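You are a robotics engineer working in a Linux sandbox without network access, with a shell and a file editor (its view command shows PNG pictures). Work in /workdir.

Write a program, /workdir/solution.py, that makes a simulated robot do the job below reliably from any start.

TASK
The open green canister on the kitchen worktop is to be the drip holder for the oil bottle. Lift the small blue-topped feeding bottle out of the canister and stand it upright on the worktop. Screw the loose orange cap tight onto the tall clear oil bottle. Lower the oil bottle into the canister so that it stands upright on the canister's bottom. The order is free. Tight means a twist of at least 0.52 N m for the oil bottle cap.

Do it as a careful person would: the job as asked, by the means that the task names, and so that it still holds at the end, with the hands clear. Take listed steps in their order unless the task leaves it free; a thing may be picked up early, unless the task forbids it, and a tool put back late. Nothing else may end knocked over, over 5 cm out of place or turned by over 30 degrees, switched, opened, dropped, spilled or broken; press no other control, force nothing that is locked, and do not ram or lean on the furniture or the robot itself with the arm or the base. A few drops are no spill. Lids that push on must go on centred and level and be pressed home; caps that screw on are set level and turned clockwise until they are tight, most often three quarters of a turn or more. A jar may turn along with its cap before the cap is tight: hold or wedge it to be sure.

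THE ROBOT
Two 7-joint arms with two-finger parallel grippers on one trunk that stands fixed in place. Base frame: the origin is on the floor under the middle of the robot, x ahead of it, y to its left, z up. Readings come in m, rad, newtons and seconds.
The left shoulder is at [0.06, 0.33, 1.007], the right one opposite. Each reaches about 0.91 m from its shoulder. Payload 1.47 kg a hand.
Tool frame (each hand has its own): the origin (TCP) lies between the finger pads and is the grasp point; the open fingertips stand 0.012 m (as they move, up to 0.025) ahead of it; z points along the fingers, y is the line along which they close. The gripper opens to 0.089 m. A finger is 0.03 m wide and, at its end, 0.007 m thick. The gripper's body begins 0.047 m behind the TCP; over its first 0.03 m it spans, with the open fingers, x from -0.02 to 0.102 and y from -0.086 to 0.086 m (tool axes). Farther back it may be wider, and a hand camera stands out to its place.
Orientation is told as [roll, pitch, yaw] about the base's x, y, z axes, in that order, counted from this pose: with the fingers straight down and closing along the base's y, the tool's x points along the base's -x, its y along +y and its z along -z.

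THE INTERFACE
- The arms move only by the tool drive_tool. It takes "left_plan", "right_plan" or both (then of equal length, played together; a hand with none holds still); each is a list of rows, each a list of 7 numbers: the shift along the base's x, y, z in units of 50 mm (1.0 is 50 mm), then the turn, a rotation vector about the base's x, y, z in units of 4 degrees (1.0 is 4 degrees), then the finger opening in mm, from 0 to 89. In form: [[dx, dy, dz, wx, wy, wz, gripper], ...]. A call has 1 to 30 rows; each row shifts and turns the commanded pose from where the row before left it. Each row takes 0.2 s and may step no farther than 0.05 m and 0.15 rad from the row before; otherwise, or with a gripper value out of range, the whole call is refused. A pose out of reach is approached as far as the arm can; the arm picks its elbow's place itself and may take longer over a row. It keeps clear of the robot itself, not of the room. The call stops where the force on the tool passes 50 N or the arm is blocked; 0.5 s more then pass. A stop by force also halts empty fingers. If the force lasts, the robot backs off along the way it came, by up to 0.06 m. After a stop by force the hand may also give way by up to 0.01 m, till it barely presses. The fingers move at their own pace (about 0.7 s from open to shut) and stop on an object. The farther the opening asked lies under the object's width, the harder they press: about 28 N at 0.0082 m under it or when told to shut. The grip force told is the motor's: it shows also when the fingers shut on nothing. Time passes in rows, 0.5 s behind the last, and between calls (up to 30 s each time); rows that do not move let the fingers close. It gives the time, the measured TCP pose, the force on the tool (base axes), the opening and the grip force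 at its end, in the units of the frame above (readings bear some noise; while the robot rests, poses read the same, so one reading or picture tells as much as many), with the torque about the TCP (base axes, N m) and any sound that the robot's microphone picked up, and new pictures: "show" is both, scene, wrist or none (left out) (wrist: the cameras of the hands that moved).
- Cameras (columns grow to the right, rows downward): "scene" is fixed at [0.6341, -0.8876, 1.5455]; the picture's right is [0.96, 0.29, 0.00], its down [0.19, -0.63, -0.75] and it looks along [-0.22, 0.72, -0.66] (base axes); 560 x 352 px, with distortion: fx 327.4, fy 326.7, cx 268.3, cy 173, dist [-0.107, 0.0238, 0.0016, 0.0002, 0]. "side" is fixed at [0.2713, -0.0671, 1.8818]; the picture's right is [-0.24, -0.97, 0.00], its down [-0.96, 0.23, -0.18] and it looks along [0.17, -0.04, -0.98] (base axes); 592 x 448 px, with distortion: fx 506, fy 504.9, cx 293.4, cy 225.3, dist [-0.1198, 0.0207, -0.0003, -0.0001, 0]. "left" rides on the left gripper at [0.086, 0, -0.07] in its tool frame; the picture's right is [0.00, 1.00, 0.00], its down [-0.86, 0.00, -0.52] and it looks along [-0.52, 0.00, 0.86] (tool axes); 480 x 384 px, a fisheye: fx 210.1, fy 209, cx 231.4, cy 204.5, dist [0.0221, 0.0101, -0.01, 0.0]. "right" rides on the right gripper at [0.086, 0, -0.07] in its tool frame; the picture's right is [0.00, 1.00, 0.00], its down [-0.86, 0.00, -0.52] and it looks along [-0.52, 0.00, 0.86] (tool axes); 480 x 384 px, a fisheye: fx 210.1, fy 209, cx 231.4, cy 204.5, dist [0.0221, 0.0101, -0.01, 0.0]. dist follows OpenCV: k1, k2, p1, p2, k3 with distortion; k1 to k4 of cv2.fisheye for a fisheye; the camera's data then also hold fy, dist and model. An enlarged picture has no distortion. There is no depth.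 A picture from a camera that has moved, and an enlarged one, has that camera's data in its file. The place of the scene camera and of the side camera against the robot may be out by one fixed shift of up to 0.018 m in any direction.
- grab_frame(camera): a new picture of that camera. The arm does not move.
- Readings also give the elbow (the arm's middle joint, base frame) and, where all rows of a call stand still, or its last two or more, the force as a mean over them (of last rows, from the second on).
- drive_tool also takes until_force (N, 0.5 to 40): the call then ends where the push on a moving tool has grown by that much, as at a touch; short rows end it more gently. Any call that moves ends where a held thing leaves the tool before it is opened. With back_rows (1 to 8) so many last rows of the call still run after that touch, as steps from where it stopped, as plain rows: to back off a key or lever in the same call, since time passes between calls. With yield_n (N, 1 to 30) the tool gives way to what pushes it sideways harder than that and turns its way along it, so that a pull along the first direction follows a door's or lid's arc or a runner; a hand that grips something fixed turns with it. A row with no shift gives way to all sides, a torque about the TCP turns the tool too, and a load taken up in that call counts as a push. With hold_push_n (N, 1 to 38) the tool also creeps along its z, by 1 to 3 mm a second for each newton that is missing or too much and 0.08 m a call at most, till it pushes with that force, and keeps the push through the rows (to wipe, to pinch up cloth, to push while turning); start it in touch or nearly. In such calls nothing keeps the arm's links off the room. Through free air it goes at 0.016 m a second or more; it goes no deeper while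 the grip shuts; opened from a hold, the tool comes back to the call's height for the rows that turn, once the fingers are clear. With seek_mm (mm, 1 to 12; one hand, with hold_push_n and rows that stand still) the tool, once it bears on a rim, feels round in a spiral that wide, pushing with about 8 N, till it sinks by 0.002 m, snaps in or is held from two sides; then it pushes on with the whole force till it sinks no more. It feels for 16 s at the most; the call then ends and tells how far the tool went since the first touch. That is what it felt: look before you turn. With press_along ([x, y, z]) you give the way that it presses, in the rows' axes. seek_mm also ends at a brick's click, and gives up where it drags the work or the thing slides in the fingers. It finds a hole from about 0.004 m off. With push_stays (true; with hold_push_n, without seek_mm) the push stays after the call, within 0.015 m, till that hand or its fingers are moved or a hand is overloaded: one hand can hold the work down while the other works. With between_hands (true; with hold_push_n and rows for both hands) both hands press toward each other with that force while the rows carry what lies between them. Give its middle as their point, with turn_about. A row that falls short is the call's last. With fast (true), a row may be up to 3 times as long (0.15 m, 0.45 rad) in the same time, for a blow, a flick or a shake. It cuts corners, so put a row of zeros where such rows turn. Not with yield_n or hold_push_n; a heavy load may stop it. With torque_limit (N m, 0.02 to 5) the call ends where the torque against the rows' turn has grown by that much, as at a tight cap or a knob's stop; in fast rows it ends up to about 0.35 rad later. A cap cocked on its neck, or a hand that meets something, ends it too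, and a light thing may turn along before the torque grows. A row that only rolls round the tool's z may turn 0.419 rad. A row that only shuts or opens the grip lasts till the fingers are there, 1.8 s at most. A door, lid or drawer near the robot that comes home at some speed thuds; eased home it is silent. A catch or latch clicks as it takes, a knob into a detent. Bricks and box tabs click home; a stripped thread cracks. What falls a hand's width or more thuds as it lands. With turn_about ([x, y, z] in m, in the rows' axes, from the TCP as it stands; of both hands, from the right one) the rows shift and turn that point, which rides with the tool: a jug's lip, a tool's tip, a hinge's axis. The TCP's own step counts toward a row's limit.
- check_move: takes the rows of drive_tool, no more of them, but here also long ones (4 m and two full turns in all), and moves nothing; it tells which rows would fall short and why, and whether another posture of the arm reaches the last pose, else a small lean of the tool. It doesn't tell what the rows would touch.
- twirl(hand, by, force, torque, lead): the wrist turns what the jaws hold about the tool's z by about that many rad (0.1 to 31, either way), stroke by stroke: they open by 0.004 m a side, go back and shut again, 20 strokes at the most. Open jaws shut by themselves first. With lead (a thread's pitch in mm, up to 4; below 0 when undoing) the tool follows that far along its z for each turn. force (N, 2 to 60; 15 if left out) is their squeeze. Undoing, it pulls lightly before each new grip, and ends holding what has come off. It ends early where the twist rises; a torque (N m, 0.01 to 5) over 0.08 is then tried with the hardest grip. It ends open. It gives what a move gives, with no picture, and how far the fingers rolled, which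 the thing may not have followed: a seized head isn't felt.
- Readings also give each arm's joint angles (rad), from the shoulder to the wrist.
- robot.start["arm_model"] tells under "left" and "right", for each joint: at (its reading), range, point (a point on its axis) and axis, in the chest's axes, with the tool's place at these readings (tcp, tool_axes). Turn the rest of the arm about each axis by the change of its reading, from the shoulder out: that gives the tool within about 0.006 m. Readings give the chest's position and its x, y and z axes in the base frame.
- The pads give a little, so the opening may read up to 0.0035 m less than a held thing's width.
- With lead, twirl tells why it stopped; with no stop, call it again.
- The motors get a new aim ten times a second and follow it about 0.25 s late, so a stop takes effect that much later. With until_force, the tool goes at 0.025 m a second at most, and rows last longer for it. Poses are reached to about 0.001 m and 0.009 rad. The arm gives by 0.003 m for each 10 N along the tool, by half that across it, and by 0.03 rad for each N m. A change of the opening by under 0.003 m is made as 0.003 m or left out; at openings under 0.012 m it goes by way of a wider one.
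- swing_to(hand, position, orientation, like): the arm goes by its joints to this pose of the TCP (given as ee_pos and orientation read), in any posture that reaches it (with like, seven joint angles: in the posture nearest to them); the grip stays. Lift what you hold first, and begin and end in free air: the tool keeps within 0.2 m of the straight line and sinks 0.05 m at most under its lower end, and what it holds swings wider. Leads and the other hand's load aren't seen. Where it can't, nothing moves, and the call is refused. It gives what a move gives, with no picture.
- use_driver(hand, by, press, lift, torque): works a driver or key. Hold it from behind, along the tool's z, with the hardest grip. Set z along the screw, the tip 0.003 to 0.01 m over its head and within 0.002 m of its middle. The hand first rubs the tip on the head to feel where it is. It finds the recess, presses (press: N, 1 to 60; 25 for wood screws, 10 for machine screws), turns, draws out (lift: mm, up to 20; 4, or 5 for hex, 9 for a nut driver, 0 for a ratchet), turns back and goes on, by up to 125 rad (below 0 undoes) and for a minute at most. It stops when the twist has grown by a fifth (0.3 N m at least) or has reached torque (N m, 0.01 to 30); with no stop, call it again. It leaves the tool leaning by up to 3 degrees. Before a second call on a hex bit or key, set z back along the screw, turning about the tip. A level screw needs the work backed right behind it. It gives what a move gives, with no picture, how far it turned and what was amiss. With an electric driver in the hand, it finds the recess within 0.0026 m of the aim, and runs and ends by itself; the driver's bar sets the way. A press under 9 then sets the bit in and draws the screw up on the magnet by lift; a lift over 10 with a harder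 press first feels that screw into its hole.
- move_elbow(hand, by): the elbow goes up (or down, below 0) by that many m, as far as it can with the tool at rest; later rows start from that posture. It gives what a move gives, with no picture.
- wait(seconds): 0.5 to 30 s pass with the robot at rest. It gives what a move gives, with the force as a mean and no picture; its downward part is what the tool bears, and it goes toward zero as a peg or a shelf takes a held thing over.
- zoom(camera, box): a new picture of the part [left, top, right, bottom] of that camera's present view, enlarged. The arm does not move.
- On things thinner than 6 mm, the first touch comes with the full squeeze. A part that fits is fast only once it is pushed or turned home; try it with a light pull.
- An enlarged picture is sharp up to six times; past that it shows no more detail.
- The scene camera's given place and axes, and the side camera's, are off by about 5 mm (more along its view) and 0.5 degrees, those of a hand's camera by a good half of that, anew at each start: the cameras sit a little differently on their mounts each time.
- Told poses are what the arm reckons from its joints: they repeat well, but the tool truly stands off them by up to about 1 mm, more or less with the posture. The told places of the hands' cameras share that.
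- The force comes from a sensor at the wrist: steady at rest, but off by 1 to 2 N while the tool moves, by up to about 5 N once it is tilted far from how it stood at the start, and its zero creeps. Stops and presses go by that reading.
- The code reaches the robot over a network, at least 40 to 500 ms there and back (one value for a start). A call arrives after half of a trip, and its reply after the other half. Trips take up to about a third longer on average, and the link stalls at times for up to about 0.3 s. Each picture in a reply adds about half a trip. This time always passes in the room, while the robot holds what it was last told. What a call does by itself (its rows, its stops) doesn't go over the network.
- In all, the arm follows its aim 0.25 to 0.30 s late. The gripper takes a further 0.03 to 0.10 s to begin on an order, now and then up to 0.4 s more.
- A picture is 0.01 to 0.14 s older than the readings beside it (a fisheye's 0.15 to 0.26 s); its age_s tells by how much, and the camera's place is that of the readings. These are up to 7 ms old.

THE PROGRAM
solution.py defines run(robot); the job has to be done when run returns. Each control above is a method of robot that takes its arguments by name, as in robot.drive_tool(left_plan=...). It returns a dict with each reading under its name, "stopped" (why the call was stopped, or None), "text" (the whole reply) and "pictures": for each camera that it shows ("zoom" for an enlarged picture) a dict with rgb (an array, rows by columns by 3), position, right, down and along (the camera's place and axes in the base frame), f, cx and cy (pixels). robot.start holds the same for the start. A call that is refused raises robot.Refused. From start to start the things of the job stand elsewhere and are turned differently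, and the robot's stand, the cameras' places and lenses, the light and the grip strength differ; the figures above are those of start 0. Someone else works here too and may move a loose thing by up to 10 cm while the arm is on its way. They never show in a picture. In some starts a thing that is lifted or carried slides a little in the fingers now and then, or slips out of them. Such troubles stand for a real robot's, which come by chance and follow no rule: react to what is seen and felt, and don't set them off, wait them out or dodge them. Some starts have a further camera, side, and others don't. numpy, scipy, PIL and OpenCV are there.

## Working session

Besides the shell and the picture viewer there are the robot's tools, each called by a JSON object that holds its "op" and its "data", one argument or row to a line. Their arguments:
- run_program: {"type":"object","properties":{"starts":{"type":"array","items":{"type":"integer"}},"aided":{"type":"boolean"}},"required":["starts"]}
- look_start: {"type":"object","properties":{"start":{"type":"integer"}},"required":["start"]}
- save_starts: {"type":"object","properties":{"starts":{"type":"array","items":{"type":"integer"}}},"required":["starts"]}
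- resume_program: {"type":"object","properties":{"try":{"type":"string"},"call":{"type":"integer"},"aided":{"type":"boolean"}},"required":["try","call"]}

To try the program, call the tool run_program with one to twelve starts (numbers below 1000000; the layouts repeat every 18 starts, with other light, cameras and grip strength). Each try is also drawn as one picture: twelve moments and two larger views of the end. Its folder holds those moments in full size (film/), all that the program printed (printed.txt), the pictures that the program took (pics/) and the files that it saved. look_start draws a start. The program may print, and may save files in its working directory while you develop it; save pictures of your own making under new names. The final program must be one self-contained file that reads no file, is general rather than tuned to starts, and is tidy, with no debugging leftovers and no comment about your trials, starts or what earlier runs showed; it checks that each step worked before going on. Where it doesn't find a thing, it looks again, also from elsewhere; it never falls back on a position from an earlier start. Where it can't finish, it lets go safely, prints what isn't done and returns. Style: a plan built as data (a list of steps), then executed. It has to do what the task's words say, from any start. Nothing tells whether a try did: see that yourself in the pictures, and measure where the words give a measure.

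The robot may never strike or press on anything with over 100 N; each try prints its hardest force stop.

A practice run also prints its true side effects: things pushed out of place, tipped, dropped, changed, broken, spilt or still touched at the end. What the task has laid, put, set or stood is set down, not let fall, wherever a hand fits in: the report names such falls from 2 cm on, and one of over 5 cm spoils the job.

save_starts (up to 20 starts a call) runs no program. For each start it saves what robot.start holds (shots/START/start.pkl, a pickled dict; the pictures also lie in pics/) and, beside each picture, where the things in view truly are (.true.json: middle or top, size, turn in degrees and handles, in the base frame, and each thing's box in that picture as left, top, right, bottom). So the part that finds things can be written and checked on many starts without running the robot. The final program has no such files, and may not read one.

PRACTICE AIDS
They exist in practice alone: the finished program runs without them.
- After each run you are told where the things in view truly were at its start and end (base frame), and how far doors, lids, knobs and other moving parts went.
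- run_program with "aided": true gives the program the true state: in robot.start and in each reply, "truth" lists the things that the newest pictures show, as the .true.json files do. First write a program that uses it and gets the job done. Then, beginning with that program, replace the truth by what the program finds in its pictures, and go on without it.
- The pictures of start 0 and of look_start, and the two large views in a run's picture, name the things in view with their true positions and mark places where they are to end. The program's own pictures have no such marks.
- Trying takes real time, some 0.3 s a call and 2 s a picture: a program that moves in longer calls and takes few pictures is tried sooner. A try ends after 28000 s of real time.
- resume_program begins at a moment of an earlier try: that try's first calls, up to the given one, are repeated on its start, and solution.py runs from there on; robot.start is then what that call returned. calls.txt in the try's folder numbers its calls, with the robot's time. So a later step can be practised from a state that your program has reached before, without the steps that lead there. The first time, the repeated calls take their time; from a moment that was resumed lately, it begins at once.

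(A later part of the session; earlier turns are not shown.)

```bash
cd /workdir && sed -n 420,760p dev/main.py
```

```text
        """Go to the resting place and back into the usual posture, from which the elbow drifts as the hand moves."""
        self.look_out(*RESTS[self.name])
        self.unfold()

    def raise_elbow(self):
        self.reply = self.robot.move_elbow(hand=self.name, by=0.3)

    def view(self):
        return View(self.robot.grab_frame(camera=self.name)["pictures"][self.name], self.axes @ self.camera_shift)

    def enlarge(self, view, points):
        pixels, size = view.project(points), view.rgb.shape[1::-1]
        half = max(40, 0.5 * np.ptp(pixels, axis=0).max() + 14)
        middle = (pixels.min(0) + pixels.max(0)) / 2
        box = np.clip([middle - half, middle + half], 0, size)
        if half > 110 or np.ptp(box, axis=0).min() < 30:
            return view
        reply = self.robot.zoom(camera=self.name, box=box.astype(int).ravel().tolist())
        return View(reply["pictures"]["zoom"], self.axes @ self.camera_shift)

    def find(self, thing, middle, spread, plausible=None):
        """The place of the thing if it is upright and within `spread` of `middle`, else None."""
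        view, held = self.view(), thing is self.load
        arc = deg(100) if held and thing is CAP else np.pi  # the neck's ring may blend with the cap's lower edge
        for guess in guesses(view, thing, middle - spread, middle + spread):
            points, _ = outline(thing, guess, view.eye, 24)
            foot, quality = fit(self.enlarge(view, points), thing, guess, arc)
            sight = foot + np.mean(thing.circles, 0)[1] * UP - view.eye
            if quality < 0.5 or abs(foot[2] - middle[2]) > max(spread[2], 0.012) + 0.05 * abs(sight[2]):
                continue
            if not held and sight[2] < -0.11:  # from far above, the known height tells the distance better than the size
                foot = foot + sight * (middle[2] - foot[2]) / sight[2]
            if plausible is None or (quality > 0.68 and plausible(view, foot)):
                return foot
        return None

    def load_place(self):
        """Where the foot of the held thing hangs now."""
        middle = self.position - (GRASPS[self.load].height + 0.008) * UP
        foot = self.find(self.load, middle, np.array([0.016, 0.016, 0.028]))
        require(foot is not None, f"the {self.load.name} does not sit right in the fingers")
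        return foot

    def true_up(self, foot):
        """Correct the camera's place by a thing just gripped, which stands at `foot` and midway between the fingers."""
        known = self.axes.T @ (foot - self.position) * (1, 0, 1)
        shift = self.camera_shift + known - self.axes.T @ (self.load_place() - self.position)
        require(np.abs(shift).max() < 0.01, f"the {self.load.name} is not gripped as meant")
        self.camera_shift = shift


# --------------------------------------------------------------------------------------------------- the job

class Job:
    def __init__(self, robot):
        self.left, self.right = Arm(robot, "left"), Arm(robot, "right")
        self.level = None
        self.floor_plan = self.bare = None
        self.place = dict.fromkeys((CANISTER, FEEDER, BOTTLE, CAP))
        self.fallen = {}

    # Keeping track of the things

    def others(self, *things):
        """The places of all things but those named."""
        return {thing: foot for thing, foot in self.place.items() if thing not in things}

    def resting(self, thing, foot):
        """The place put on what bears it: the worktop or the canister's bottom."""
        return at(foot, self.level + CANISTER_FLOOR * (thing is not CANISTER and self.in_canister(foot)))

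    def in_canister(self, point):
        return apart(point, self.place[CANISTER]) < CANISTER.radius

    def on_worktop(self, point):
        return self.bare[apart(self.floor_plan, point) < 0.07].sum() > 700

    def spot(self, arm, thing, middle, spread):
        """Look for the thing where it was and, more strictly, round about; gives its place or None."""
        def plausible(view, foot):
            if thing is CANISTER or self.in_canister(foot):
                return True
            image = view.tint(thing.colour, SILHOUETTE_TINTS)
            return self.on_worktop(foot) and (thing not in SHAPES or resemblance(view, image, thing, foot, UP) > ALIKE)

        foot = None
        if self.place[thing] is not None:
            foot = arm.find(thing, self.place[thing], np.array([0.02, 0.02, 0.012]))
        if foot is None:
            foot = arm.find(thing, at(middle, self.level), at(spread, 0), plausible)
        return None if foot is None else self.resting(thing, foot)

    def examine(self, thing, middle):
        """The pose of a thing that may have fallen, from two near views on the side away from its neighbour."""
        right, views = self.right, []
        bearing, half = right.outward(middle), 0.16 if thing is FEEDER else 0.04
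        neighbour = min(self.others(thing).values(), key=lambda foot: apart(foot, middle))
        aside = unit(at(middle - neighbour, 0))
        for side in (-0.05, 0.05):
            x, y, _ = middle - 0.06 * heading(bearing) + 0.05 * aside + side * np.cross(UP, aside)
            right.look_out(max(x, 0.33), y, bearing, self.level + 0.28)
            views.append(right.enlarge(right.view(), middle + half * np.r_[np.eye(3), -np.eye(3)]))
        return best_pose(views, thing, middle, self.level)

    def low_pose(self, thing, views):
        """The pose of a thing seen before if its coloured part is now down on the worktop, else None."""
        if thing in SHAPES and self.place[thing] is not None:
            for middle in patches(views, thing, self.floor_plan + 0.022 * UP):
                if self.on_worktop(middle) and best_pose(views, thing, middle, self.level).score > ALIKE:
                    pose = self.examine(thing, middle)
                    if pose.score > ALIKE:
                        return pose
        return None

    def search(self, thing, views):
        """Look for the thing, standing or fallen, all over the worktop and from one lookout after another."""
        for lookout in [None] + LOOKOUTS:
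            if lookout:
                self.right.look_out(*lookout)
            if lookout in LOOKOUTS[2:]:
                views = views + [self.right.view()]
            foot = self.spot(self.right, thing, WORK_AREA.mean(0), np.ptp(WORK_AREA, axis=0) / 2)
            pose = self.low_pose(thing, views)
            if pose:
                foot = at(pose.foot + SHAPES[thing].grip * pose.axis, self.level)
                if pose.axis[2] < 0.5:
                    self.fallen[thing] = pose
            if foot is not None:
                self.place[thing] = foot
                return
        raise Setback(f"the {thing.name} is not to be seen on the worktop")

    def confirm(self, arm, thing, slack=0.02):
        """See that the thing is still about where it was; gives its place as seen."""
        foot = self.spot(arm, thing, self.place[thing], (0.13, 0.13))
        require(foot is not None, f"the {thing.name} is no longer where it was")
        require(apart(foot, self.place[thing]) < slack, f"the {thing.name} has moved")
        return foot

    def vacate(self, thing):
        """Count as bare where the thing stands or lies, and the patches that it hides."""
        _, foot, axis = self.fallen.get(thing, (None, self.place[thing], UP))
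        distance = np.min([apart(self.floor_plan, foot + along * axis) for along in np.linspace(0, thing.height, 6)], 0)
        self.bare |= distance < thing.radius + 0.01
        disc = cv2.getStructuringElement(cv2.MORPH_ELLIPSE, (35, 35))
        self.bare |= (cv2.morphologyEx(self.bare.astype(np.uint8), cv2.MORPH_CLOSE, disc) > 0) & (distance < 0.12)

    def best_spot(self, thing, wish):
        """The place with bare worktop all round that costs least; `wish` gives the cost of places and their room."""
        self.vacate(thing)
        bare = self.bare.copy()
        for other, foot in self.others(thing).items():
            bare &= apart(self.floor_plan, foot) > other.radius
        room = 0.002 * cv2.distanceTransform(np.pad(bare, 1).astype(np.uint8), cv2.DIST_L2, 5)[1:-1:4, 1:-1:4]
        roomy = room > thing.radius + 0.004
        require(roomy.any(), f"there is no free place for the {thing.name}")
        spots = self.floor_plan[::4, ::4][roomy]
        spots[:, 2] = self.level
        return spots[np.argmin(wish(spots, room[roomy]) + 0.02 * apart(spots, self.place[thing]))]

    # Moves that the steps share

    def side_bearing(self, foot):
        """The bearing with which the right hand best reaches a place when its fingers are level."""
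        return np.clip(deg(90) - (foot[0] - 0.38) * 1.8, deg(50), deg(95))

    def roomy_bearing(self, thing, bearings, usual, standoff=0.0):
        """The bearing nearest to the usual one that leaves the hand room among the other things."""
        grasp, others = GRASPS[thing], self.others(thing)
        grip = self.place[thing] + grasp.height * UP

        def cost(bearing):
            path = np.linspace(grip, grip - standoff * heading(bearing), 3)
            return 100 * lack(hand_gap(path, bearing, grasp.tilt, others).min(), 0.03) + abs(bearing - usual)

        return min(bearings, key=cost)

    def approach(self, arm, thing, attitude, stations):
        """Pass the stations, given from the grasp, seeing at each that the thing is there; gives the grasp."""
        for station in stations:
            arm.move(self.place[thing] + GRASPS[thing].height * UP + station, attitude)
            self.place[thing] = self.confirm(arm, thing)
        grip = self.place[thing] + GRASPS[thing].height * UP
        arm.move(grip + stations[-1], attitude)
        return grip

    def capping_spot(self):
        """Where the left hand reaches the oil bottle from above and has room to take the cap, far from the front edge."""
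        grasp, others, cap = GRASPS[BOTTLE], self.others(BOTTLE), self.place[CAP]
        reach = self.left.reach(self.level + HOVER)
        first = self.side_bearing(self.place[BOTTLE])

        def cost(spots, room):
            way = np.linspace(self.place[BOTTLE], spots, 6)[1:]
            hand_room = np.min([hand_gap(feet + grasp.height * UP, bearing, grasp.tilt, others)
                                for feet, bearing in zip(way, np.linspace(first, CAPPING_BEARING, 6)[1:])], 0)
            bottle_room = gap(np.moveaxis(way, 0, 1), BOTTLE.radius, others)
            cap_room = hand_gap(spots + grasp.height * UP, CAPPING_BEARING, grasp.tilt, {CAP: cap})
            return (3 * lack(reach, apart(spots, SHOULDERS["left"])) + 0.3 * lack(room, 0.065)
                    + 2 * lack(hand_room, 0.02) + 2 * lack(bottle_room, 0.015) + lack(cap_room, 0.09)
                    + lack(apart(spots, cap), 0.14) + lack(apart(spots, self.place[CANISTER]), 0.18)
                    + 0.05 * apart(spots, cap) - 0.12 * spots[:, 0])

        return self.best_spot(BOTTLE, cost)

    def cap_is_handy(self):
        spot, cap, grasp = self.capping_spot(), self.place[CAP], GRASPS[BOTTLE]
        return (max(self.left.overreach(foot + HOVER * UP, (0, 0)) for foot in (spot, cap)) < 0.006
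                and apart(cap, spot) > 0.095 and apart(cap, self.place[CANISTER]) > 0.12
                and hand_gap(spot + grasp.height * UP, CAPPING_BEARING, grasp.tilt, {CAP: cap}) > 0.055)

    def handy_spot(self):
        """A place for the cap near the left arm and clear of the other things."""
        def cost(spots, room):
            clearance = gap(spots[:, None], 0, self.others(CAP))
            return 3 * lack(room, 0.055) + 2 * lack(clearance, 0.1) + 0.3 * apart(spots, SHOULDERS["left"])

        return self.best_spot(CAP, cost)

    def open_spot(self, thing, height, attitude):
        """A place with room all round and for the hand that puts the thing there, out of the way of later moves."""
        others, grasp = self.others(thing), GRASPS[CAPPED]
        later = [foot + grasp.height * UP - back * heading(CARRY_BEARING)
                 for other, foot in others.items() if other in (CAPPED, CANISTER) for back in (0, 0.08)]

        def cost(spots, room):
            hand_room = hand_gap(spots + height * UP, *attitude, others)
            total = (3 * lack(room, 0.1) + lack(gap(spots[:, None], 0, others), 0.13) + 3 * lack(hand_room, 0.04)
                     + lack(spots[:, 1], -0.38) + 3 * self.right.overreach(spots + 0.25 * UP, (0, attitude[1] / 3)))
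            if thing is FEEDER:
                later_room = np.min([hand_gap(grip, CARRY_BEARING, grasp.tilt, {FEEDER: spots[:, None]}) for grip in later], 0)
                total += 2 * lack(later_room, 0.04)
            return total

        return self.best_spot(thing, cost)

    def set_down(self, arm, foot, attitude):
        """Lower the held thing onto the place till it bears."""
        hang = arm.position - arm.load_place()
        arm.move(at(foot + hang, arm.position[2]), attitude)
        if arm.position[2] - hang[2] > foot[2] + 0.04:
            touched = arm.feel(foot + hang + 0.02 * UP, attitude, pace=0.01)
            require(not touched, f"the {arm.load.name} meets something on its way down")
        require(arm.feel(foot + hang - 0.02 * UP, attitude, force=3, pace=0.002), f"nothing bears the {arm.load.name}")

    def withdraw(self, arm):
        """Take an empty hand up and away from the things."""
        if self.level and arm.position[2] < self.level + 0.27:
            arm.move(arm.position + 0.04 * UP)
            above = at(arm.position - 0.05 * arm.axes[:, 2], self.level + 0.31)
            arm.move(arm.within_reach(above) if arm is self.left else above)

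    def carry(self, arm, target, attitude, hang):
        """Take what hangs up to `hang` under the TCP to above the target, no higher than the things on its way ask."""
        way = np.linspace(arm.position, target, 10)
        heights = [thing.height for thing, foot in self.others(arm.load).items() if apart(way, foot).min() < thing.radius + 0.11]
        z = self.level + max(heights, default=0) + hang + 0.03
        arm.move(at(arm.position, max(z, arm.position[2])))
        arm.move(at(target, arm.position[2]), attitude)

    def release(self, arm):
        """Open the fingers a little and take them off the thing."""
        arm.open(min(89, max(1000 * arm.read("grip_width") + 12, 60)))
        if arm.attitude[1] > deg(68):
            arm.move(arm.position - 0.07 * arm.axes[:, 2])
        self.withdraw(arm)

    def let_go(self, arm):
        """Put back what the hand holds and take the hand to its lookout."""
        if arm.load:
            position, attitude = arm.berth
            arm.raise_elbow()
            if arm.position[2] > position[2] + 0.04:
                if apart(arm.position, position) > 0.01:
                    arm.move(at(arm.position, max(arm.position[2], position[2] + (0.22 if arm.load is CAP else 0.17))))
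                arm.move(at(position, arm.position[2]), attitude)
            arm.feel(at(arm.position, position[2] - 0.015), force=3, pace=0.004)
        if arm.opening == 0:
            self.release(arm)
        self.withdraw(arm)
        arm.look_out(*RESTS[arm.name])

    def pick_up(self, thing, attitudes, points):
        """Grip a thing low on the worktop in the first way that has room and is within reach; gives that way."""
        right, others = self.right, self.others(thing)

        def cost(way):
            attitude, grip = way[0], way[1] + LOW_GRIP * UP
            twist = attitude[0] - right.outward(grip)
            return (lack(twist, deg(-150)) + lack(deg(115), twist) + 10 * right.overreach(grip + 0.05 * UP, attitude)
                    + 10 * lack(hand_gap(grip, *attitude, others), 0.012))

        attitude, point = way = min(product(attitudes, points), key=cost)
        require(cost(way) < 0.15, f"the hand cannot get at the {thing.name}")
        right.opening = 70 if thing is CAP else 89
        above = point + 0.28 * UP
        right.move(above - 1.3 * right.overreach(above, attitude) * heading(right.outward(point)), attitude)
        right.raise_elbow()
        right.move(point + 0.16 * UP, attitude)
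        right.feel(point + LOW_GRIP * UP, attitude, pace=0.005)
        require(right.position[2] < point[2] + LOW_GRIP + 0.006, f"the fingers do not get round the {thing.name}")
        right.shut_on(thing, 0.014)
        return way

    def put_down(self, spot, height, attitude):
        """Lower what the right hand holds `height` over its lowest point onto the spot, and leave it there."""
        right, thing = self.right, self.right.load
        right.raise_elbow()
        right.move(spot + (height + 0.025) * UP, attitude)
        require(right.feel(spot + (height - 0.025) * UP, attitude, force=3, pace=0.002), f"nothing bears the {thing.name}")
        self.place[thing] = spot
        self.release(right)

    def stand_up(self, thing):
        """Stand a fallen thing up; if the hand cannot take it the right way, lay it out so that it can."""
        right, shape, middle = self.right, SHAPES[thing], self.place[thing]
        axis = unit(at(self.fallen[thing].axis, 0))
        height, raised = max(shape.grip, 0.023), shape.tilt + np.pi / 2
        spot = self.open_spot(thing, height, (CARRY_BEARING, raised))
        bearing, along = self.side_bearing(spot), np.arctan2(axis[1], axis[0])
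        skews = (0, 20, -20, 40, -40, 60, -60, 80, -80) if thing is CAP else (0, 12, -12)
        attitudes = [(unwrapped(along + deg(skew + reverse), right.outward(middle)), tilt)
                     for skew in skews for tilt in (shape.tilt, 0.0, deg(20), deg(-28)) for reverse in (0, 180)]
        points = [middle + shift * axis for shift in ((0,) if thing is CAP else (0, -0.03, 0.03, -0.06))]
        attitude, point = self.pick_up(thing, attitudes, points)
        if attitude == attitudes[0] and point is points[0]:
            self.carry(right, spot, (bearing, shape.tilt), 0.03)
            right.move(at(spot, max(right.position[2], self.level + height + 0.05)))
            right.move(right.position, (bearing, raised))
            self.put_down(spot, height, (bearing, raised))
        else:
            attitude = (deg(70) if heading(attitude[0]) @ axis > 0 else deg(-110), attitude[1])
            self.carry(right, spot, attitude, 0.03)
            self.put_down(spot, LOW_GRIP, attitude)

    def fetch_cap(self):
        """Put the standing cap where the left hand can take it."""
        right, spot, cap = self.right, self.handy_spot(), self.place[CAP]
        twists = deg(sorted(range(-135, 106, 15), key=abs))
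        attitudes = [(right.outward(cap) + twist, tilt) for tilt in (0.0, deg(20), deg(-28)) for twist in twists]
        (_, tilt), _ = self.pick_up(CAP, attitudes, [cap])
```

```bash
cd /workdir && sed -n 760,1050p dev/main.py
```

```text
        (_, tilt), _ = self.pick_up(CAP, attitudes, [cap])
        bearing = max(right.outward(spot) + twists, key=lambda b: hand_gap(spot + LOW_GRIP * UP, b, tilt, self.others(CAP)))
        self.carry(right, spot, (bearing, tilt), 0.03)
        self.put_down(spot, LOW_GRIP, (bearing, tilt))

    # The steps

    def unfold_arms(self):
        self.left.unfold()
        self.right.unfold()

    def survey(self):
        right = self.right
        self.left.rest()
        right.rest()
        views = []
        for lookout in LOOKOUTS[:2]:
            right.look_out(*lookout)
            views.append(right.view())
        seen_level = worktop_level(views)
        self.floor_plan = level_grid(WORK_AREA, seen_level)
        self.bare = agreement(views, self.floor_plan) > 0.3
        if self.level is None:
            self.level = seen_level
        self.fallen = {}
        for thing in self.place:
            self.search(thing, views)

    def set_in_order(self):
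        """Find the things; stand up what has fallen, and fetch the cap if it has strayed."""
        for _ in range(5):
            self.survey()
            if self.fallen:
                self.stand_up(next(iter(self.fallen)))
            elif CAP in self.place and not self.cap_is_handy() and apart(self.handy_spot(), self.place[CAP]) > 0.03:
                self.fetch_cap()
            else:
                return
        raise Setback("the things do not stay in order")

    def hold_bottle(self):
        right, grasp = self.right, GRASPS[BOTTLE]
        usual = self.side_bearing(self.place[BOTTLE])
        bearing = self.roomy_bearing(BOTTLE, usual + deg(np.arange(-40, 11, 5)), usual, 0.11)
        attitude, back = (bearing, grasp.tilt), -heading(bearing)
        right.opening = grasp.opening
        right.move(self.place[BOTTLE] + 0.11 * back + 0.32 * UP, (bearing, deg(55)))
        self.approach(right, BOTTLE, attitude, [0.11 * back + 0.15 * UP])
        right.move(self.place[BOTTLE] + 0.11 * back + grasp.height * UP, attitude)
        grip = self.approach(right, BOTTLE, attitude, [0.065 * back])
        require(not right.feel(grip, attitude, pace=0.01), "the hand meets something at the oil bottle")
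        right.shut_on(BOTTLE)

    def bring_bottle(self):
        """Stand the oil bottle where it is to be capped, and take a fresh grip of it there."""
        right, grasp = self.right, GRASPS[BOTTLE]
        spot, attitude = self.capping_spot(), (CAPPING_BEARING, grasp.tilt)
        right.move(right.position + 0.012 * UP, pace=0.006)
        right.move(at(spot, right.position[2]), attitude, pace=0.015)
        self.place[BOTTLE] = spot
        touched = right.feel(spot + (grasp.height - 0.025) * UP, attitude, force=3, pace=0.002)
        require(touched, "nothing bears the oil bottle")
        right.open(66)
        right.move(spot + grasp.height * UP, attitude)
        right.shut_on(BOTTLE)

    def sight_neck(self):
        """Find the neck by two views half a turn apart; their errors cancel, which also trues up the camera."""
        left, bottle = self.left, self.place[BOTTLE]
        left.opening = GRASPS[CAP].opening
        left.move(at(bottle, self.level + HOVER), (left.outward(bottle) - deg(30), 0.0))
        first = self.confirm(left, BOTTLE)
        left.roll(np.pi)
        second = self.confirm(left, BOTTLE)
        require(apart(first, second) < 0.025, "the two views of the neck differ")
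        self.place[BOTTLE] = (first + second) / 2
        left.camera_shift += left.axes.T @ (first - second) / 2

    def take_cap(self):
        left, grasp = self.left, GRASPS[CAP]
        usual = left.outward(self.place[CAP]) + deg(150)
        attitude = (self.roomy_bearing(CAP, usual - deg(np.arange(0, 301, 10)), usual), 0.0)
        self.approach(left, CAP, attitude, [(HOVER - grasp.height) * UP, 0.058 * UP])
        cap = self.place[CAP]
        left.move(cap + 0.044 * UP, attitude)
        touched = left.feel(cap + 0.004 * UP, attitude, pace=0.0015)
        rise = left.position[2] - FINGERTIPS - self.level
        require(touched and abs(rise) < 0.018, "the fingers do not reach the worktop beside the cap")
        self.level += rise
        self.place = {thing: foot + rise * UP for thing, foot in self.place.items()}
        left.move(self.place[CAP] + grasp.height * UP, attitude)
        left.shut_on(CAP)
        left.true_up(self.place[CAP])

    def seat_cap(self):
        left, grasp = self.left, GRASPS[CAP]
        seat = self.place[BOTTLE] + CAP_SEAT * UP
        attitude = (left.outward(seat) + deg(150), 0.0)
        left.move(at(left.position, self.level + HOVER))
        left.move(at(seat, self.level + HOVER), attitude)
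        hang = left.position - left.load_place()
        left.move(seat + hang + 0.030 * UP, attitude)
        left.move(seat + hang + 0.022 * UP, attitude)
        require(left.feel(seat + hang - 0.008 * UP, attitude, pace=0.002), "the cap does not meet the neck")
        if left.position[2] - hang[2] > seat[2] + 0.005:
            left.drive([left.row()] * 5, hold_push_n=8, seek_mm=5)
        cap = left.load_place()
        require(abs(cap[2] - seat[2]) < 0.005, "the cap does not go down over the neck")
        left.berth = left.position, attitude
        if np.linalg.norm(left.position - cap - grasp.height * UP) > 0.002:
            left.open(grasp.opening)
            left.move(at(seat, cap[2] + grasp.height), attitude)
            left.shut_on(CAP)

    def screw_cap(self):
        left, turned = self.left, 0.0
        for _ in range(4):
            if left.wrist < -WRIST_RANGE + 0.5:
                left.open(GRASPS[CAP].opening)
                left.roll(WRIST_RANGE - left.wrist)
                left.shut_on(CAP)
            start = left.wrist
            stopped = left.roll(-WRIST_RANGE - start, pace=0.2, hold_push_n=5, torque_limit=0.2)
            turned += start - left.wrist
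            if stopped:
                break
        height = left.load_place()[2] - self.level
        require(stopped and turned > 2 and height < CAP_SEAT + 0.002, "the cap does not run down its thread")

    def tighten_cap(self):
        left = self.left
        left.open(GRASPS[CAP].opening)
        if left.wrist < 0:
            left.roll(1.5)
        unloaded = left.read("wrist_torque")[2]
        left.shut_on(CAP)
        twist = 0.0
        for _ in range(25):
            left.roll(-0.04)
            twist = max(twist, left.read("wrist_torque")[2] - unloaded)
            if twist > TWIST:
                break
        require(twist > 0.8 * TWIST, f"the cap takes no more than {twist:.2f} N m")
        left.open(GRASPS[CAP].opening)
        self.place = {**self.others(BOTTLE, CAP), CAPPED: self.place[BOTTLE]}
        self.right.load = None

    def leave_bottle(self):
        self.withdraw(self.left)
        self.left.look_out(*RESTS["left"])
        self.release(self.right)

    def take_feeder(self):
        right, grasp = self.right, GRASPS[FEEDER]
        if not self.in_canister(self.place[FEEDER]):
            return
        attitude = (FEEDER_BEARING, grasp.tilt)
        right.opening = grasp.opening
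        stations = [0.16 * UP - 0.03 * heading(attitude[0]), 0.06 * UP]
        grip = self.approach(right, FEEDER, attitude, stations)
        require(not right.feel(grip, attitude, force=5, pace=0.005), "the hand meets something at the feeding bottle")
        right.shut_on(FEEDER)
        right.true_up(at(right.position, grip[2] - grasp.height))

    def lift_over_rim(self, point):
        """Raise the held bottle, on its way to above the point, till its foot is higher than the canister's rim."""
        right = self.right
        clear = self.level + CANISTER.height + 0.03
        right.move(at(point, clear + GRASPS[right.load].height), pace=0.015)
        sag = clear - right.load_place()[2]
        if sag > 0.005:
            right.move(right.position + sag * UP)

    def beside_canister(self, point):
        """The place on the way from the canister to the point where a bottle is just clear of it."""
        canister = self.place[CANISTER]
        return canister + min(0.12, apart(point, canister)) * unit(at(point - canister, 0))

    def stand_feeder(self):
        right, grasp = self.right, GRASPS[FEEDER]
        if not right.load:
            return
        attitude = right.attitude
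        spot = self.open_spot(FEEDER, grasp.height, attitude)
        self.lift_over_rim(right.position)
        right.berth = spot + grasp.height * UP, attitude
        right.move(at(self.beside_canister(spot), right.position[2]), attitude)
        right.move(at(spot, right.position[2] - CANISTER.height + 0.02), attitude)
        self.set_down(right, spot, attitude)
        require(abs(right.load_place()[2] - self.level) < 0.008, "the feeding bottle does not come down on the worktop")
        self.place[FEEDER] = spot
        right.open(80)
        right.move(right.position + 0.09 * UP)
        self.place[FEEDER] = self.confirm(right, FEEDER)
        self.withdraw(right)

    def take_capped(self):
        right, grasp = self.right, GRASPS[CAPPED]
        if self.in_canister(self.place[CAPPED]):
            return
        bearing = self.roomy_bearing(CAPPED, CARRY_BEARING + deg(np.arange(-30, 21, 5)), CARRY_BEARING, 0.07)
        attitude, back = (bearing, grasp.tilt), -heading(bearing)
        right.opening = 85
        right.move(self.place[CAPPED] + 0.10 * back + 0.31 * UP, attitude)
        grip = self.approach(right, CAPPED, attitude, [0.10 * back + 0.10 * UP, 0.07 * back + 0.02 * UP])
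        require(not right.feel(grip, attitude, pace=0.01), "the hand meets something at the oil bottle")
        right.shut_on(CAPPED)
        right.true_up(at(right.position, grip[2] - grasp.height))

    def lower_capped(self):
        left, right, grasp = self.left, self.right, GRASPS[CAPPED]
        if not right.load:
            return
        attitude = (CARRY_BEARING, grasp.tilt)
        left.move(self.place[CANISTER] + [-0.20, 0.18, 0.32], (deg(-45), deg(50)))
        self.place[CANISTER] = self.confirm(left, CANISTER, 0.15)
        right.move(right.position + 0.02 * UP, pace=0.01)
        self.lift_over_rim(self.beside_canister(right.position))
        for _ in range(4):
            canister = self.place[CANISTER] = self.confirm(left, CANISTER, 0.15)
            if apart(canister, right.position) < 0.01:
                break
            right.move(at(canister, right.position[2]), attitude)
        floor = self.resting(CAPPED, canister)
        self.set_down(right, floor, attitude)
        require(abs(right.load_place()[2] - floor[2]) < 0.008, "the oil bottle does not reach the canister's bottom")
        self.place[CAPPED] = floor
        right.open(grasp.opening)
        right.move(right.position + 0.035 * UP)
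        right.move(right.position + 0.04 * UP - 0.10 * heading(attitude[0]))
        self.place[CAPPED] = self.confirm(right, CAPPED)
        self.withdraw(right)

    def inspect(self):
        self.set_in_order()
        require(self.in_canister(self.place[CAPPED]), "the oil bottle is not in the canister")
        require(not self.in_canister(self.place[FEEDER]), "the feeding bottle is still in the canister")


# After a setback both hands let go and the plan goes on from the step named; if none is, the step is tried again.
Step = namedtuple("Step", "name action resume")
PLAN = [
    Step("unfold the arms", Job.unfold_arms, None),
    Step("find the things", Job.set_in_order, "find the things"),
    Step("take hold of the oil bottle", Job.hold_bottle, "find the things"),
    Step("stand it ready for capping", Job.bring_bottle, "find the things"),
    Step("find its neck", Job.sight_neck, "find the things"),
    Step("pick up the cap", Job.take_cap, "find the things"),
    Step("set the cap on the neck", Job.seat_cap, "find the things"),
    Step("screw the cap down", Job.screw_cap, None),
    Step("tighten the cap", Job.tighten_cap, None),
    Step("let go of the oil bottle", Job.leave_bottle, None),
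    Step("find the things again", Job.set_in_order, "find the things again"),
    Step("take hold of the feeding bottle", Job.take_feeder, "find the things again"),
    Step("stand it on the worktop", Job.stand_feeder, "find the things again"),
    Step("take hold of the capped bottle", Job.take_capped, "find the things again"),
    Step("lower it into the canister", Job.lower_capped, "find the things again"),
    Step("check the result", Job.inspect, "find the things again"),
]
TRIES = 4


def clear_hands(job):
    for arm in (job.left, job.right):
        for _ in range(2):
            try:
                job.let_go(arm)
                break
            except Setback as trouble:
                print(f"While letting go: {trouble}.")


def run(robot):
    job, names = Job(robot), [step.name for step in PLAN]
    setbacks, index = dict.fromkeys(names, 0), 0
    while index < len(PLAN):
        step = PLAN[index]
        try:
            step.action(job)
            index += 1
        except (Setback, robot.Refused) as trouble:
            print(f"Setback in '{step.name}': {trouble}.")
            setbacks[step.name] += 1
            if setbacks[step.name] == TRIES:
                clear_hands(job)
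                print("Not done: " + "; ".join(names[index:]) + ".")
                return
            if step.resume:
                clear_hands(job)
                index = names.index(step.resume)
    print("Done.")
```

```bash
cd /workdir && cat dev/drop.py dev/mkd.sh dev/trace.py dev/dr.sh; ls runs/033_start1; cut -c1-200 runs/033_start1/out.txt | grep -n -i "setback\|while\|drop\|step\|==" | head -60
```

```text
# ---- practice only: let go of the load in mid-carry, to exercise the recovery
DROPS = {"set the cap on the neck": (CAP_N, 0.10, 0.36), "stand it on the worktop": (FEED_N, 0.15, 0.52), "lower it into the canister": (CAPPED_N, 0.05, 0.33)}
_st = dict(step=None, left={k: v[0] for k, v in DROPS.items()}, togo=None, rng=None)
_drive2 = Arm.drive
def _dd(self, rows, **o):
    if self.load and _st["togo"] is not None and not o:
        for i, r in enumerate(rows):
            _st["togo"] -= 0.05 * np.linalg.norm(r[:3])
            if _st["togo"] <= 0:
                _st["togo"] = None
                w = float(1000 * self.read("grip_width") + 8)
                part = rows[:i] + [[*r[:6], w] for r in (rows[i:] + [self.row()] * 3)[:3]] + [self.row()] * 3
                self.reply = self.robot.drive_tool(**{f"{self.name}_plan": part[:30]})
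                _log("  DROP", self.load.name, _f(self.position))
                self.aim = self.position
                return _drive2(self, [self.row()])
    return _drive2(self, rows, **o)
Arm.drive = _dd
def _wrap2(step):
    def act(job):
        if _st["rng"] is None: _st["rng"] = np.random.default_rng(int(np.asarray(job.left.robot.start["pictures"]["left"]["rgb"]).sum()))
        _st["togo"] = None
        if _st["left"].get(step.name, 0) > 0 and (job.left.load or job.right.load):
            _st["left"][step.name] -= 1
            _st["togo"] = _st["rng"].uniform(*DROPS[step.name][1:])
        step.action(job)
    return step._replace(action=act)
PLAN[:] = [_wrap2(s) for s in PLAN]
# mkd.sh NCAP NFEED NCAPPED : dev build that drops the loads
cd /workdir/dev
(cat main.py trace.py; echo "CAP_N, FEED_N, CAPPED_N = $1, $2, $3"; cat drop.py) > ../solution.py
python3 -c "import ast;ast.parse(open('/workdir/solution.py').read())"


# ---- dev tracing (not in the final file)
import traceback as _tb
_out = None
def _log(*a):
    print(*a, file=_out, flush=True)
def _f(v, k=1000): return None if v is None else np.round(np.asarray(v, float) * k, 1).tolist()
_drive, _find, _fit, _run, _tu = Arm.drive, Arm.find, fit, run, Arm.true_up
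def _d(self, rows, **o):
    try: return _drive(self, rows, **o)
    finally:
        r = self.reply
        extra = [l for l in r['text'].split('\n') if ':' not in l or 'sound' in l]
        _log('  t%.1f' % r['t'], self.name[0], 'n%d' % len(rows), o or '', _f(self.position), 'att', _f(np.degrees(self.attitude), 1), 'F', _f(self.read('contact_force'), 1), 'Mz %.2f' % self.read('wrist_torque')[2], 'w', _f(self.read('grip_width')), 'j7 %.2f' % self.wrist, 'el', _f(self.read('elbow'), 100), ('STOP ' + r['stopped'][:110]) if r['stopped'] else '', extra or '')
def _fi(view, thing, foot, *a):
    f, q = _fit(view, thing, foot, *a); _log('      fit', thing.name, 'guess', _f(foot), '->', _f(f), 'q %.2f' % q); return f, q
def _fn(self, thing, *a, **k):
    f = _find(self, thing, *a, **k); _log('    FIND', self.name[0], thing.name, _f(f), 'rel', None if f is None else _f(self.axes.T @ (f - self.position))); return f
def _t(self, *a, **k):
    _tu(self, *a, **k); _log('    SHIFT', self.name, _f(self.camera_shift))
_mv, _vw = Arm.move, Arm.view
def _m(self, target, *a, **k):
    _mv(self, target, *a, **k); _log('      res', _f(self.position - target))
def _v(self):
    r = self.robot.grab_frame(camera=self.name)
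    if r.get('truth'): _log('      TRUTH', [(t['name'][:14], _f(t.get('centre', t.get('top'))), t.get('tilt')) for t in r['truth'] if t['name'] in ('oil bottle', 'oil bottle cap', 'canister', 'feeding bottle')])
    return View(r['pictures'][self.name], self.axes @ self.camera_shift)
Arm.drive, Arm.find, fit, Arm.true_up, Arm.move, Arm.view = _d, _fn, _fi, _t, _m, _v
_bp = best_pose
def best_pose(views, thing, middle, level):
    p = _bp(views, thing, middle, level); _log('    POSE', thing.name, len(views), 's %.2f' % p.score, 'mid', _f(p.foot + p.axis * {CAP: .01, CAPPED: .099, FEEDER: .075}[thing]), 'slope %d yaw %d' % (np.degrees(np.arcsin(p.axis[2])), np.degrees(np.arctan2(p.axis[1], p.axis[0])))); return p
_re = Arm.raise_elbow
def _r(self):
    p, e = self.position, self.read('elbow'); _re(self); _log('    ELBOW', _f(e), '->', _f(self.read('elbow')), 'tcp moved', _f(self.position - p), self.reply['stopped'], 't', self.reply['t'])
Arm.raise_elbow = _r
def _wrap(step):
    def act(job):
        _log('STEP', step.name)
        try: step.action(job)
        except BaseException as e:
            _log('EXC', repr(e)); raise
        _log('  END level', job.level, {t.name: _f(p) for t, p in job.place.items()}, 'qL', job.left.reply['left_joint angles'], 'qR', job.right.reply['right_joint angles'])
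    return step._replace(action=act)
PLAN[:] = [_wrap(s) for s in PLAN]
def run(robot):
    global _out
    _out = open('out.txt', 'w')
    try: _run(robot)
    except Exception:
        _log(_tb.format_exc()); raise
# dr.sh GLOB : drops and what was found after them
for d in /workdir/runs/$1; do echo "$(basename $d): $(awk '/DROP|held thing left/{f=1} f' $d/out.txt | grep "leant\|DROP\|POSE \(cap\|feeding bottle\|capped oil bottle\) 2 s 0.[89]\|^EXC\|^Trace\|Error" | grep -v "slipped out" | sed -E 's/ +/ /g; s/\.[0-9]([],])/\1/g; s/ 2 s / /; s/EXC Setback//; s/feeding bottle/feed/; s/POSE //; s/ mid//; s/slope /s/; s/yaw /y/; s/, /,/g' | tr '\n' '|' | cut -c1-${W:-520})"; done
calls.txt
film
film.png
out.txt
pics
printed.txt
solution.py
1:STEP unfold the arms
3:STEP find the things
21:STEP take hold of the oil bottle
41:STEP stand it ready for capping
52:STEP find its neck
61:STEP pick up the cap
82:STEP set the cap on the neck
85:  DROP cap [500.3, -144.7, 1049.5]
87:EXC Setback('the cap has slipped out of the fingers')
102:STEP find the things
138:EXC Setback('the cap has slipped out of the fingers')
148:STEP find the things
172:STEP take hold of the oil bottle
192:STEP stand it ready for capping
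203:STEP find its neck
212:STEP pick up the cap
233:STEP set the cap on the neck
248:STEP screw the cap down
253:STEP tighten the cap
265:STEP let go of the oil bottle
280:STEP find the things again
298:STEP take hold of the feeding bottle
315:STEP stand it on the worktop
320:  DROP feeding bottle [689.6, -71.2, 1101.6]
322:EXC Setback('the feeding bottle has slipped out of the fingers')
328:STEP find the things again
345:STEP take hold of the feeding bottle
362:STEP stand it on the worktop
389:STEP take hold of the capped bottle
408:STEP lower it into the canister
445:STEP check the result
```

```bash
cd /workdir && sed -n 82,150p runs/033_start1/out.txt | cut -c1-230
```

```text
STEP set the cap on the neck
  t64.0 l n12  [519.8, -0.2, 1049.8] att [114.5, -0.2] F [0.1, -0.3, 0.1] Mz 0.00 w 40.8 j7 2.59 el [16.9, 24.2, 127.0]  
      res [0.0, 0.2, 0.0]
  DROP cap [500.3, -144.7, 1049.5]
  t68.4 l n1  [500.3, -144.7, 1049.4] att [103.0, 0.0] F [-0.1, 0.1, 0.3] Mz 0.00 w 0.0 j7 2.61 el [22.1, 15.3, 118.4]  
EXC Setback('the cap has slipped out of the fingers')
  t69.6 l n1  [500.3, -144.6, 1049.4] att [103.0, 0.1] F [-0.1, 0.2, 0.4] Mz 0.00 w 60.0 j7 2.61 el [22.1, 15.3, 118.4]  
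  t70.6 l n2  [499.9, -143.9, 1069.1] att [103.0, -0.1] F [-0.1, -0.1, 0.4] Mz 0.00 w 60.0 j7 2.61 el [24.0, 13.7, 114.5]  
  t71.3 l n3  [499.3, -143.3, 1071.4] att [103.0, -0.1] F [-0.1, 0.1, 0.3] Mz -0.01 w 60.0 j7 2.61 el [23.8, 13.8, 114.9]  
    ELBOW [237.0, -440.1, 1219.0] -> [240.0, -423.9, 1224.0] tcp moved [0.0, -0.1, -0.1] None t 72.3
  t73.3 r n4 {'until_force': 3} [499.9, -140.4, 875.2] att [85.0, 90.0] F [-0.8, 0.2, 0.1] Mz -0.08 w 56.4 j7 -2.73 el [24.0, -42.4, 122.5] STOP stopped in row 2 (right hand): the force on the tool changed by as much as was asked;
  t74.3 r n1  [499.9, -140.4, 875.1] att [85.0, 90.0] F [-0.4, 0.1, -0.1] Mz -0.07 w 68.0 j7 -2.73 el [24.0, -42.4, 122.5]  
  t75.5 r n3  [494.0, -210.6, 874.9] att [84.9, 90.0] F [-0.4, 0.3, -0.1] Mz -0.07 w 68.0 j7 -2.71 el [22.9, -44.4, 122.4]  
      res [0.2, -0.5, -0.2]
  t76.5 r n2  [493.6, -210.2, 915.0] att [85.1, 90.0] F [-0.7, 0.4, 0.0] Mz -0.11 w 68.0 j7 -2.64 el [20.7, -42.9, 124.6]  
      res [-0.4, 0.4, 0.1]
  t78.5 r n7  [489.2, -260.7, 1109.9] att [84.9, 90.0] F [-0.4, 0.3, 0.2] Mz -0.08 w 68.0 j7 -2.24 el [11.7, -36.4, 129.7]  
      res [-0.1, -0.7, 0.1]
  t82.5 r n17  [400.2, -339.9, 1171.1] att [-0.0, 30.0] F [0.0, 0.4, -0.2] Mz -0.04 w 68.0 j7 -0.77 el [0.6, -8.9, 117.3]  
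      res [0.2, 0.1, 1.1]
STEP find the things
  t87.8 l n24  [340.6, 279.9, 1169.7] att [-50.1, 30.0] F [-0.2, -0.2, 0.0] Mz 0.02 w 60.0 j7 -0.24 el [-5.7, 55.4, 116.4]  
      res [0.6, -0.1, -0.3]
  t90.6 r n2  [400.0, -340.0, 1169.9] att [-0.0, 30.0] F [-0.1, 0.4, 0.2] Mz -0.04 w 68.0 j7 -0.78 el [0.6, -8.9, 117.3]  
      res [0.0, 0.0, -0.1]
  t92.9 r n2  [400.0, -339.8, 1169.9] att [0.1, 30.0] F [-0.2, 0.3, -0.1] Mz -0.03 w 68.0 j7 -0.54 el [-7.1, -16.0, 121.3]  
      res [0.0, 0.2, -0.1]
  t94.7 r n6  [449.6, -160.2, 1169.6] att [-0.1, 29.9] F [-0.3, 0.1, -0.4] Mz -0.03 w 68.0 j7 -0.16 el [-6.0, -14.1, 120.3]  
      res [-0.4, -0.2, -0.4]
      fit canister guess [692.2, 7.2, 802.4] -> [694.4, 10.5, 794.1] q 0.93
    FIND r canister [691.5, 8.1, 799.8] rel [25.2, -169.3, 440.8]
      fit feeding bottle guess [687.8, 8.3, 807.8] -> [690.5, 9.5, 805.1] q 0.98
    FIND r feeding bottle [691.3, 10.1, 803.8] rel [27.0, -171.4, 437.2]
      fit open oil bottle guess [505.0, -142.0, 790.8] -> [502.9, -143.5, 794.7] q 0.39
      fit open oil bottle guess [504.5, -144.1, 812.8] -> [500.9, -145.0, 812.7] q 0.96
    FIND r open oil bottle [501.4, -144.4, 799.8] rel [-139.5, -16.6, 346.3]
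    FIND r cap None rel None
      fit cap guess [511.4, -68.8, 799.8] -> [510.0, -71.1, 803.6] q 0.79
    FIND r cap [510.2, -70.3, 799.8] rel [-131.9, -90.6, 350.6]
    POSE cap 2 s 0.44 mid [417.6, -341.1, 820.8] slope 0 yaw -61
    POSE cap 2 s 0.87 mid [510.9, -71.8, 822.8] slope -33 yaw 76
  t100.1 r n6  [513.8, -58.0, 1079.9] att [30.0, 30.2] F [-0.1, 0.3, 0.1] Mz -0.04 w 68.0 j7 -0.58 el [-0.8, -17.4, 125.1]  
      res [0.3, 0.1, 0.1]
  t101.6 r n4  [413.6, -46.8, 1080.1] att [29.9, 30.1] F [-0.2, 0.2, -0.2] Mz -0.03 w 68.0 j7 -0.51 el [-10.1, -18.0, 120.7]  
      res [-0.6, -0.5, 0.3]
    POSE cap 2 s 0.94 mid [509.0, -69.8, 809.8] slope 90 yaw 6
  t105.2 r n11  [508.5, -69.8, 1079.8] att [60.0, -28.0] F [-0.2, 0.2, -0.2] Mz 0.01 w 71.2 j7 -0.83 el [22.2, -14.9, 117.9]  
      res [-0.5, -0.0, 0.0]
    ELBOW [222.0, -148.9, 1179.3] -> [221.0, -149.0, 1179.0] tcp moved [-0.1, 0.1, 0.4] None t 106.6
  t108.2 r n5  [509.3, -69.1, 959.8] att [60.0, -28.2] F [-0.1, 0.0, -0.1] Mz 0.00 w 71.2 j7 -0.84 el [17.3, -11.3, 117.7]  
      res [0.3, 0.7, -0.0]
  t114.2 r n27 {'until_force': 4} [509.0, -69.4, 827.6] att [60.0, -28.2] F [-0.1, 0.0, 0.0] Mz 0.00 w 71.2 j7 -0.83 el [17.0, -8.8, 114.1]  
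  t115.9 r n1  [509.4, -69.6, 828.4] att [60.0, -28.1] F [-1.1, 0.0, 2.7] Mz 0.00 w 41.6 j7 -0.83 el [17.0, -8.8, 114.2]  
  t118.9 r n12  [508.7, -69.4, 1057.0] att [60.0, -28.1] F [-0.2, 0.0, -0.3] Mz 0.00 w 41.6 j7 -0.85 el [20.5, -13.7, 118.2]  
      res [-0.7, 0.2, -0.8]
  t122.4 r n24  [503.0, 41.8, 1057.1] att [118.5, -28.0] F [-0.1, -0.1, -0.4] Mz 0.00 w 0.0 j7 -1.51 el [12.1, -11.9, 120.8] STOP stopped in row 16 (right hand): the held thing left the tool; the commanded pose is now the measured
EXC Setback('the cap has slipped out of the fingers')
  t123.4 l n2  [340.3, 280.0, 1170.0] att [-50.1, 29.9] F [0.2, 0.4, 0.1] Mz -0.03 w 60.0 j7 -0.89 el [-13.7, 35.7, 122.9]  
      res [0.3, 0.0, 0.0]
  t124.6 r n1  [503.0, 41.6, 1057.4] att [118.4, -28.0] F [-0.1, -0.1, -0.1] Mz 0.00 w 60.0 j7 -1.51 el [12.1, -11.9, 120.8]  
  t125.8 r n3  [503.0, 42.0, 1097.4] att [118.5, -28.0] F [-0.2, 0.1, -0.1] Mz 0.00 w 60.0 j7 -1.54 el [13.9, -12.1, 120.3]  
      res [0.0, 0.4, 0.0]
  t126.8 r n2  [492.0, 62.9, 1109.4] att [118.5, -28.0] F [-0.3, -0.2, 0.2] Mz 0.01 w 60.0 j7 -1.52 el [15.9, -11.4, 118.7]  
      res [0.2, 0.3, -0.4]
  t131.6 r n21  [399.6, -339.6, 1170.4] att [0.1, 30.2] F [-0.3, 0.3, 0.0] Mz -0.03 w 60.0 j7 -0.58 el [-6.1, -14.7, 120.8]  
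      res [-0.4, 0.4, 0.4]
STEP find the things
  t132.6 l n2  [339.5, 279.8, 1169.8] att [-50.1, 29.9] F [0.0, 0.3, -0.1] Mz -0.01 w 60.0 j7 -0.89 el [-13.7, 35.7, 122.8]  
      res [-0.5, -0.2, -0.2]
```

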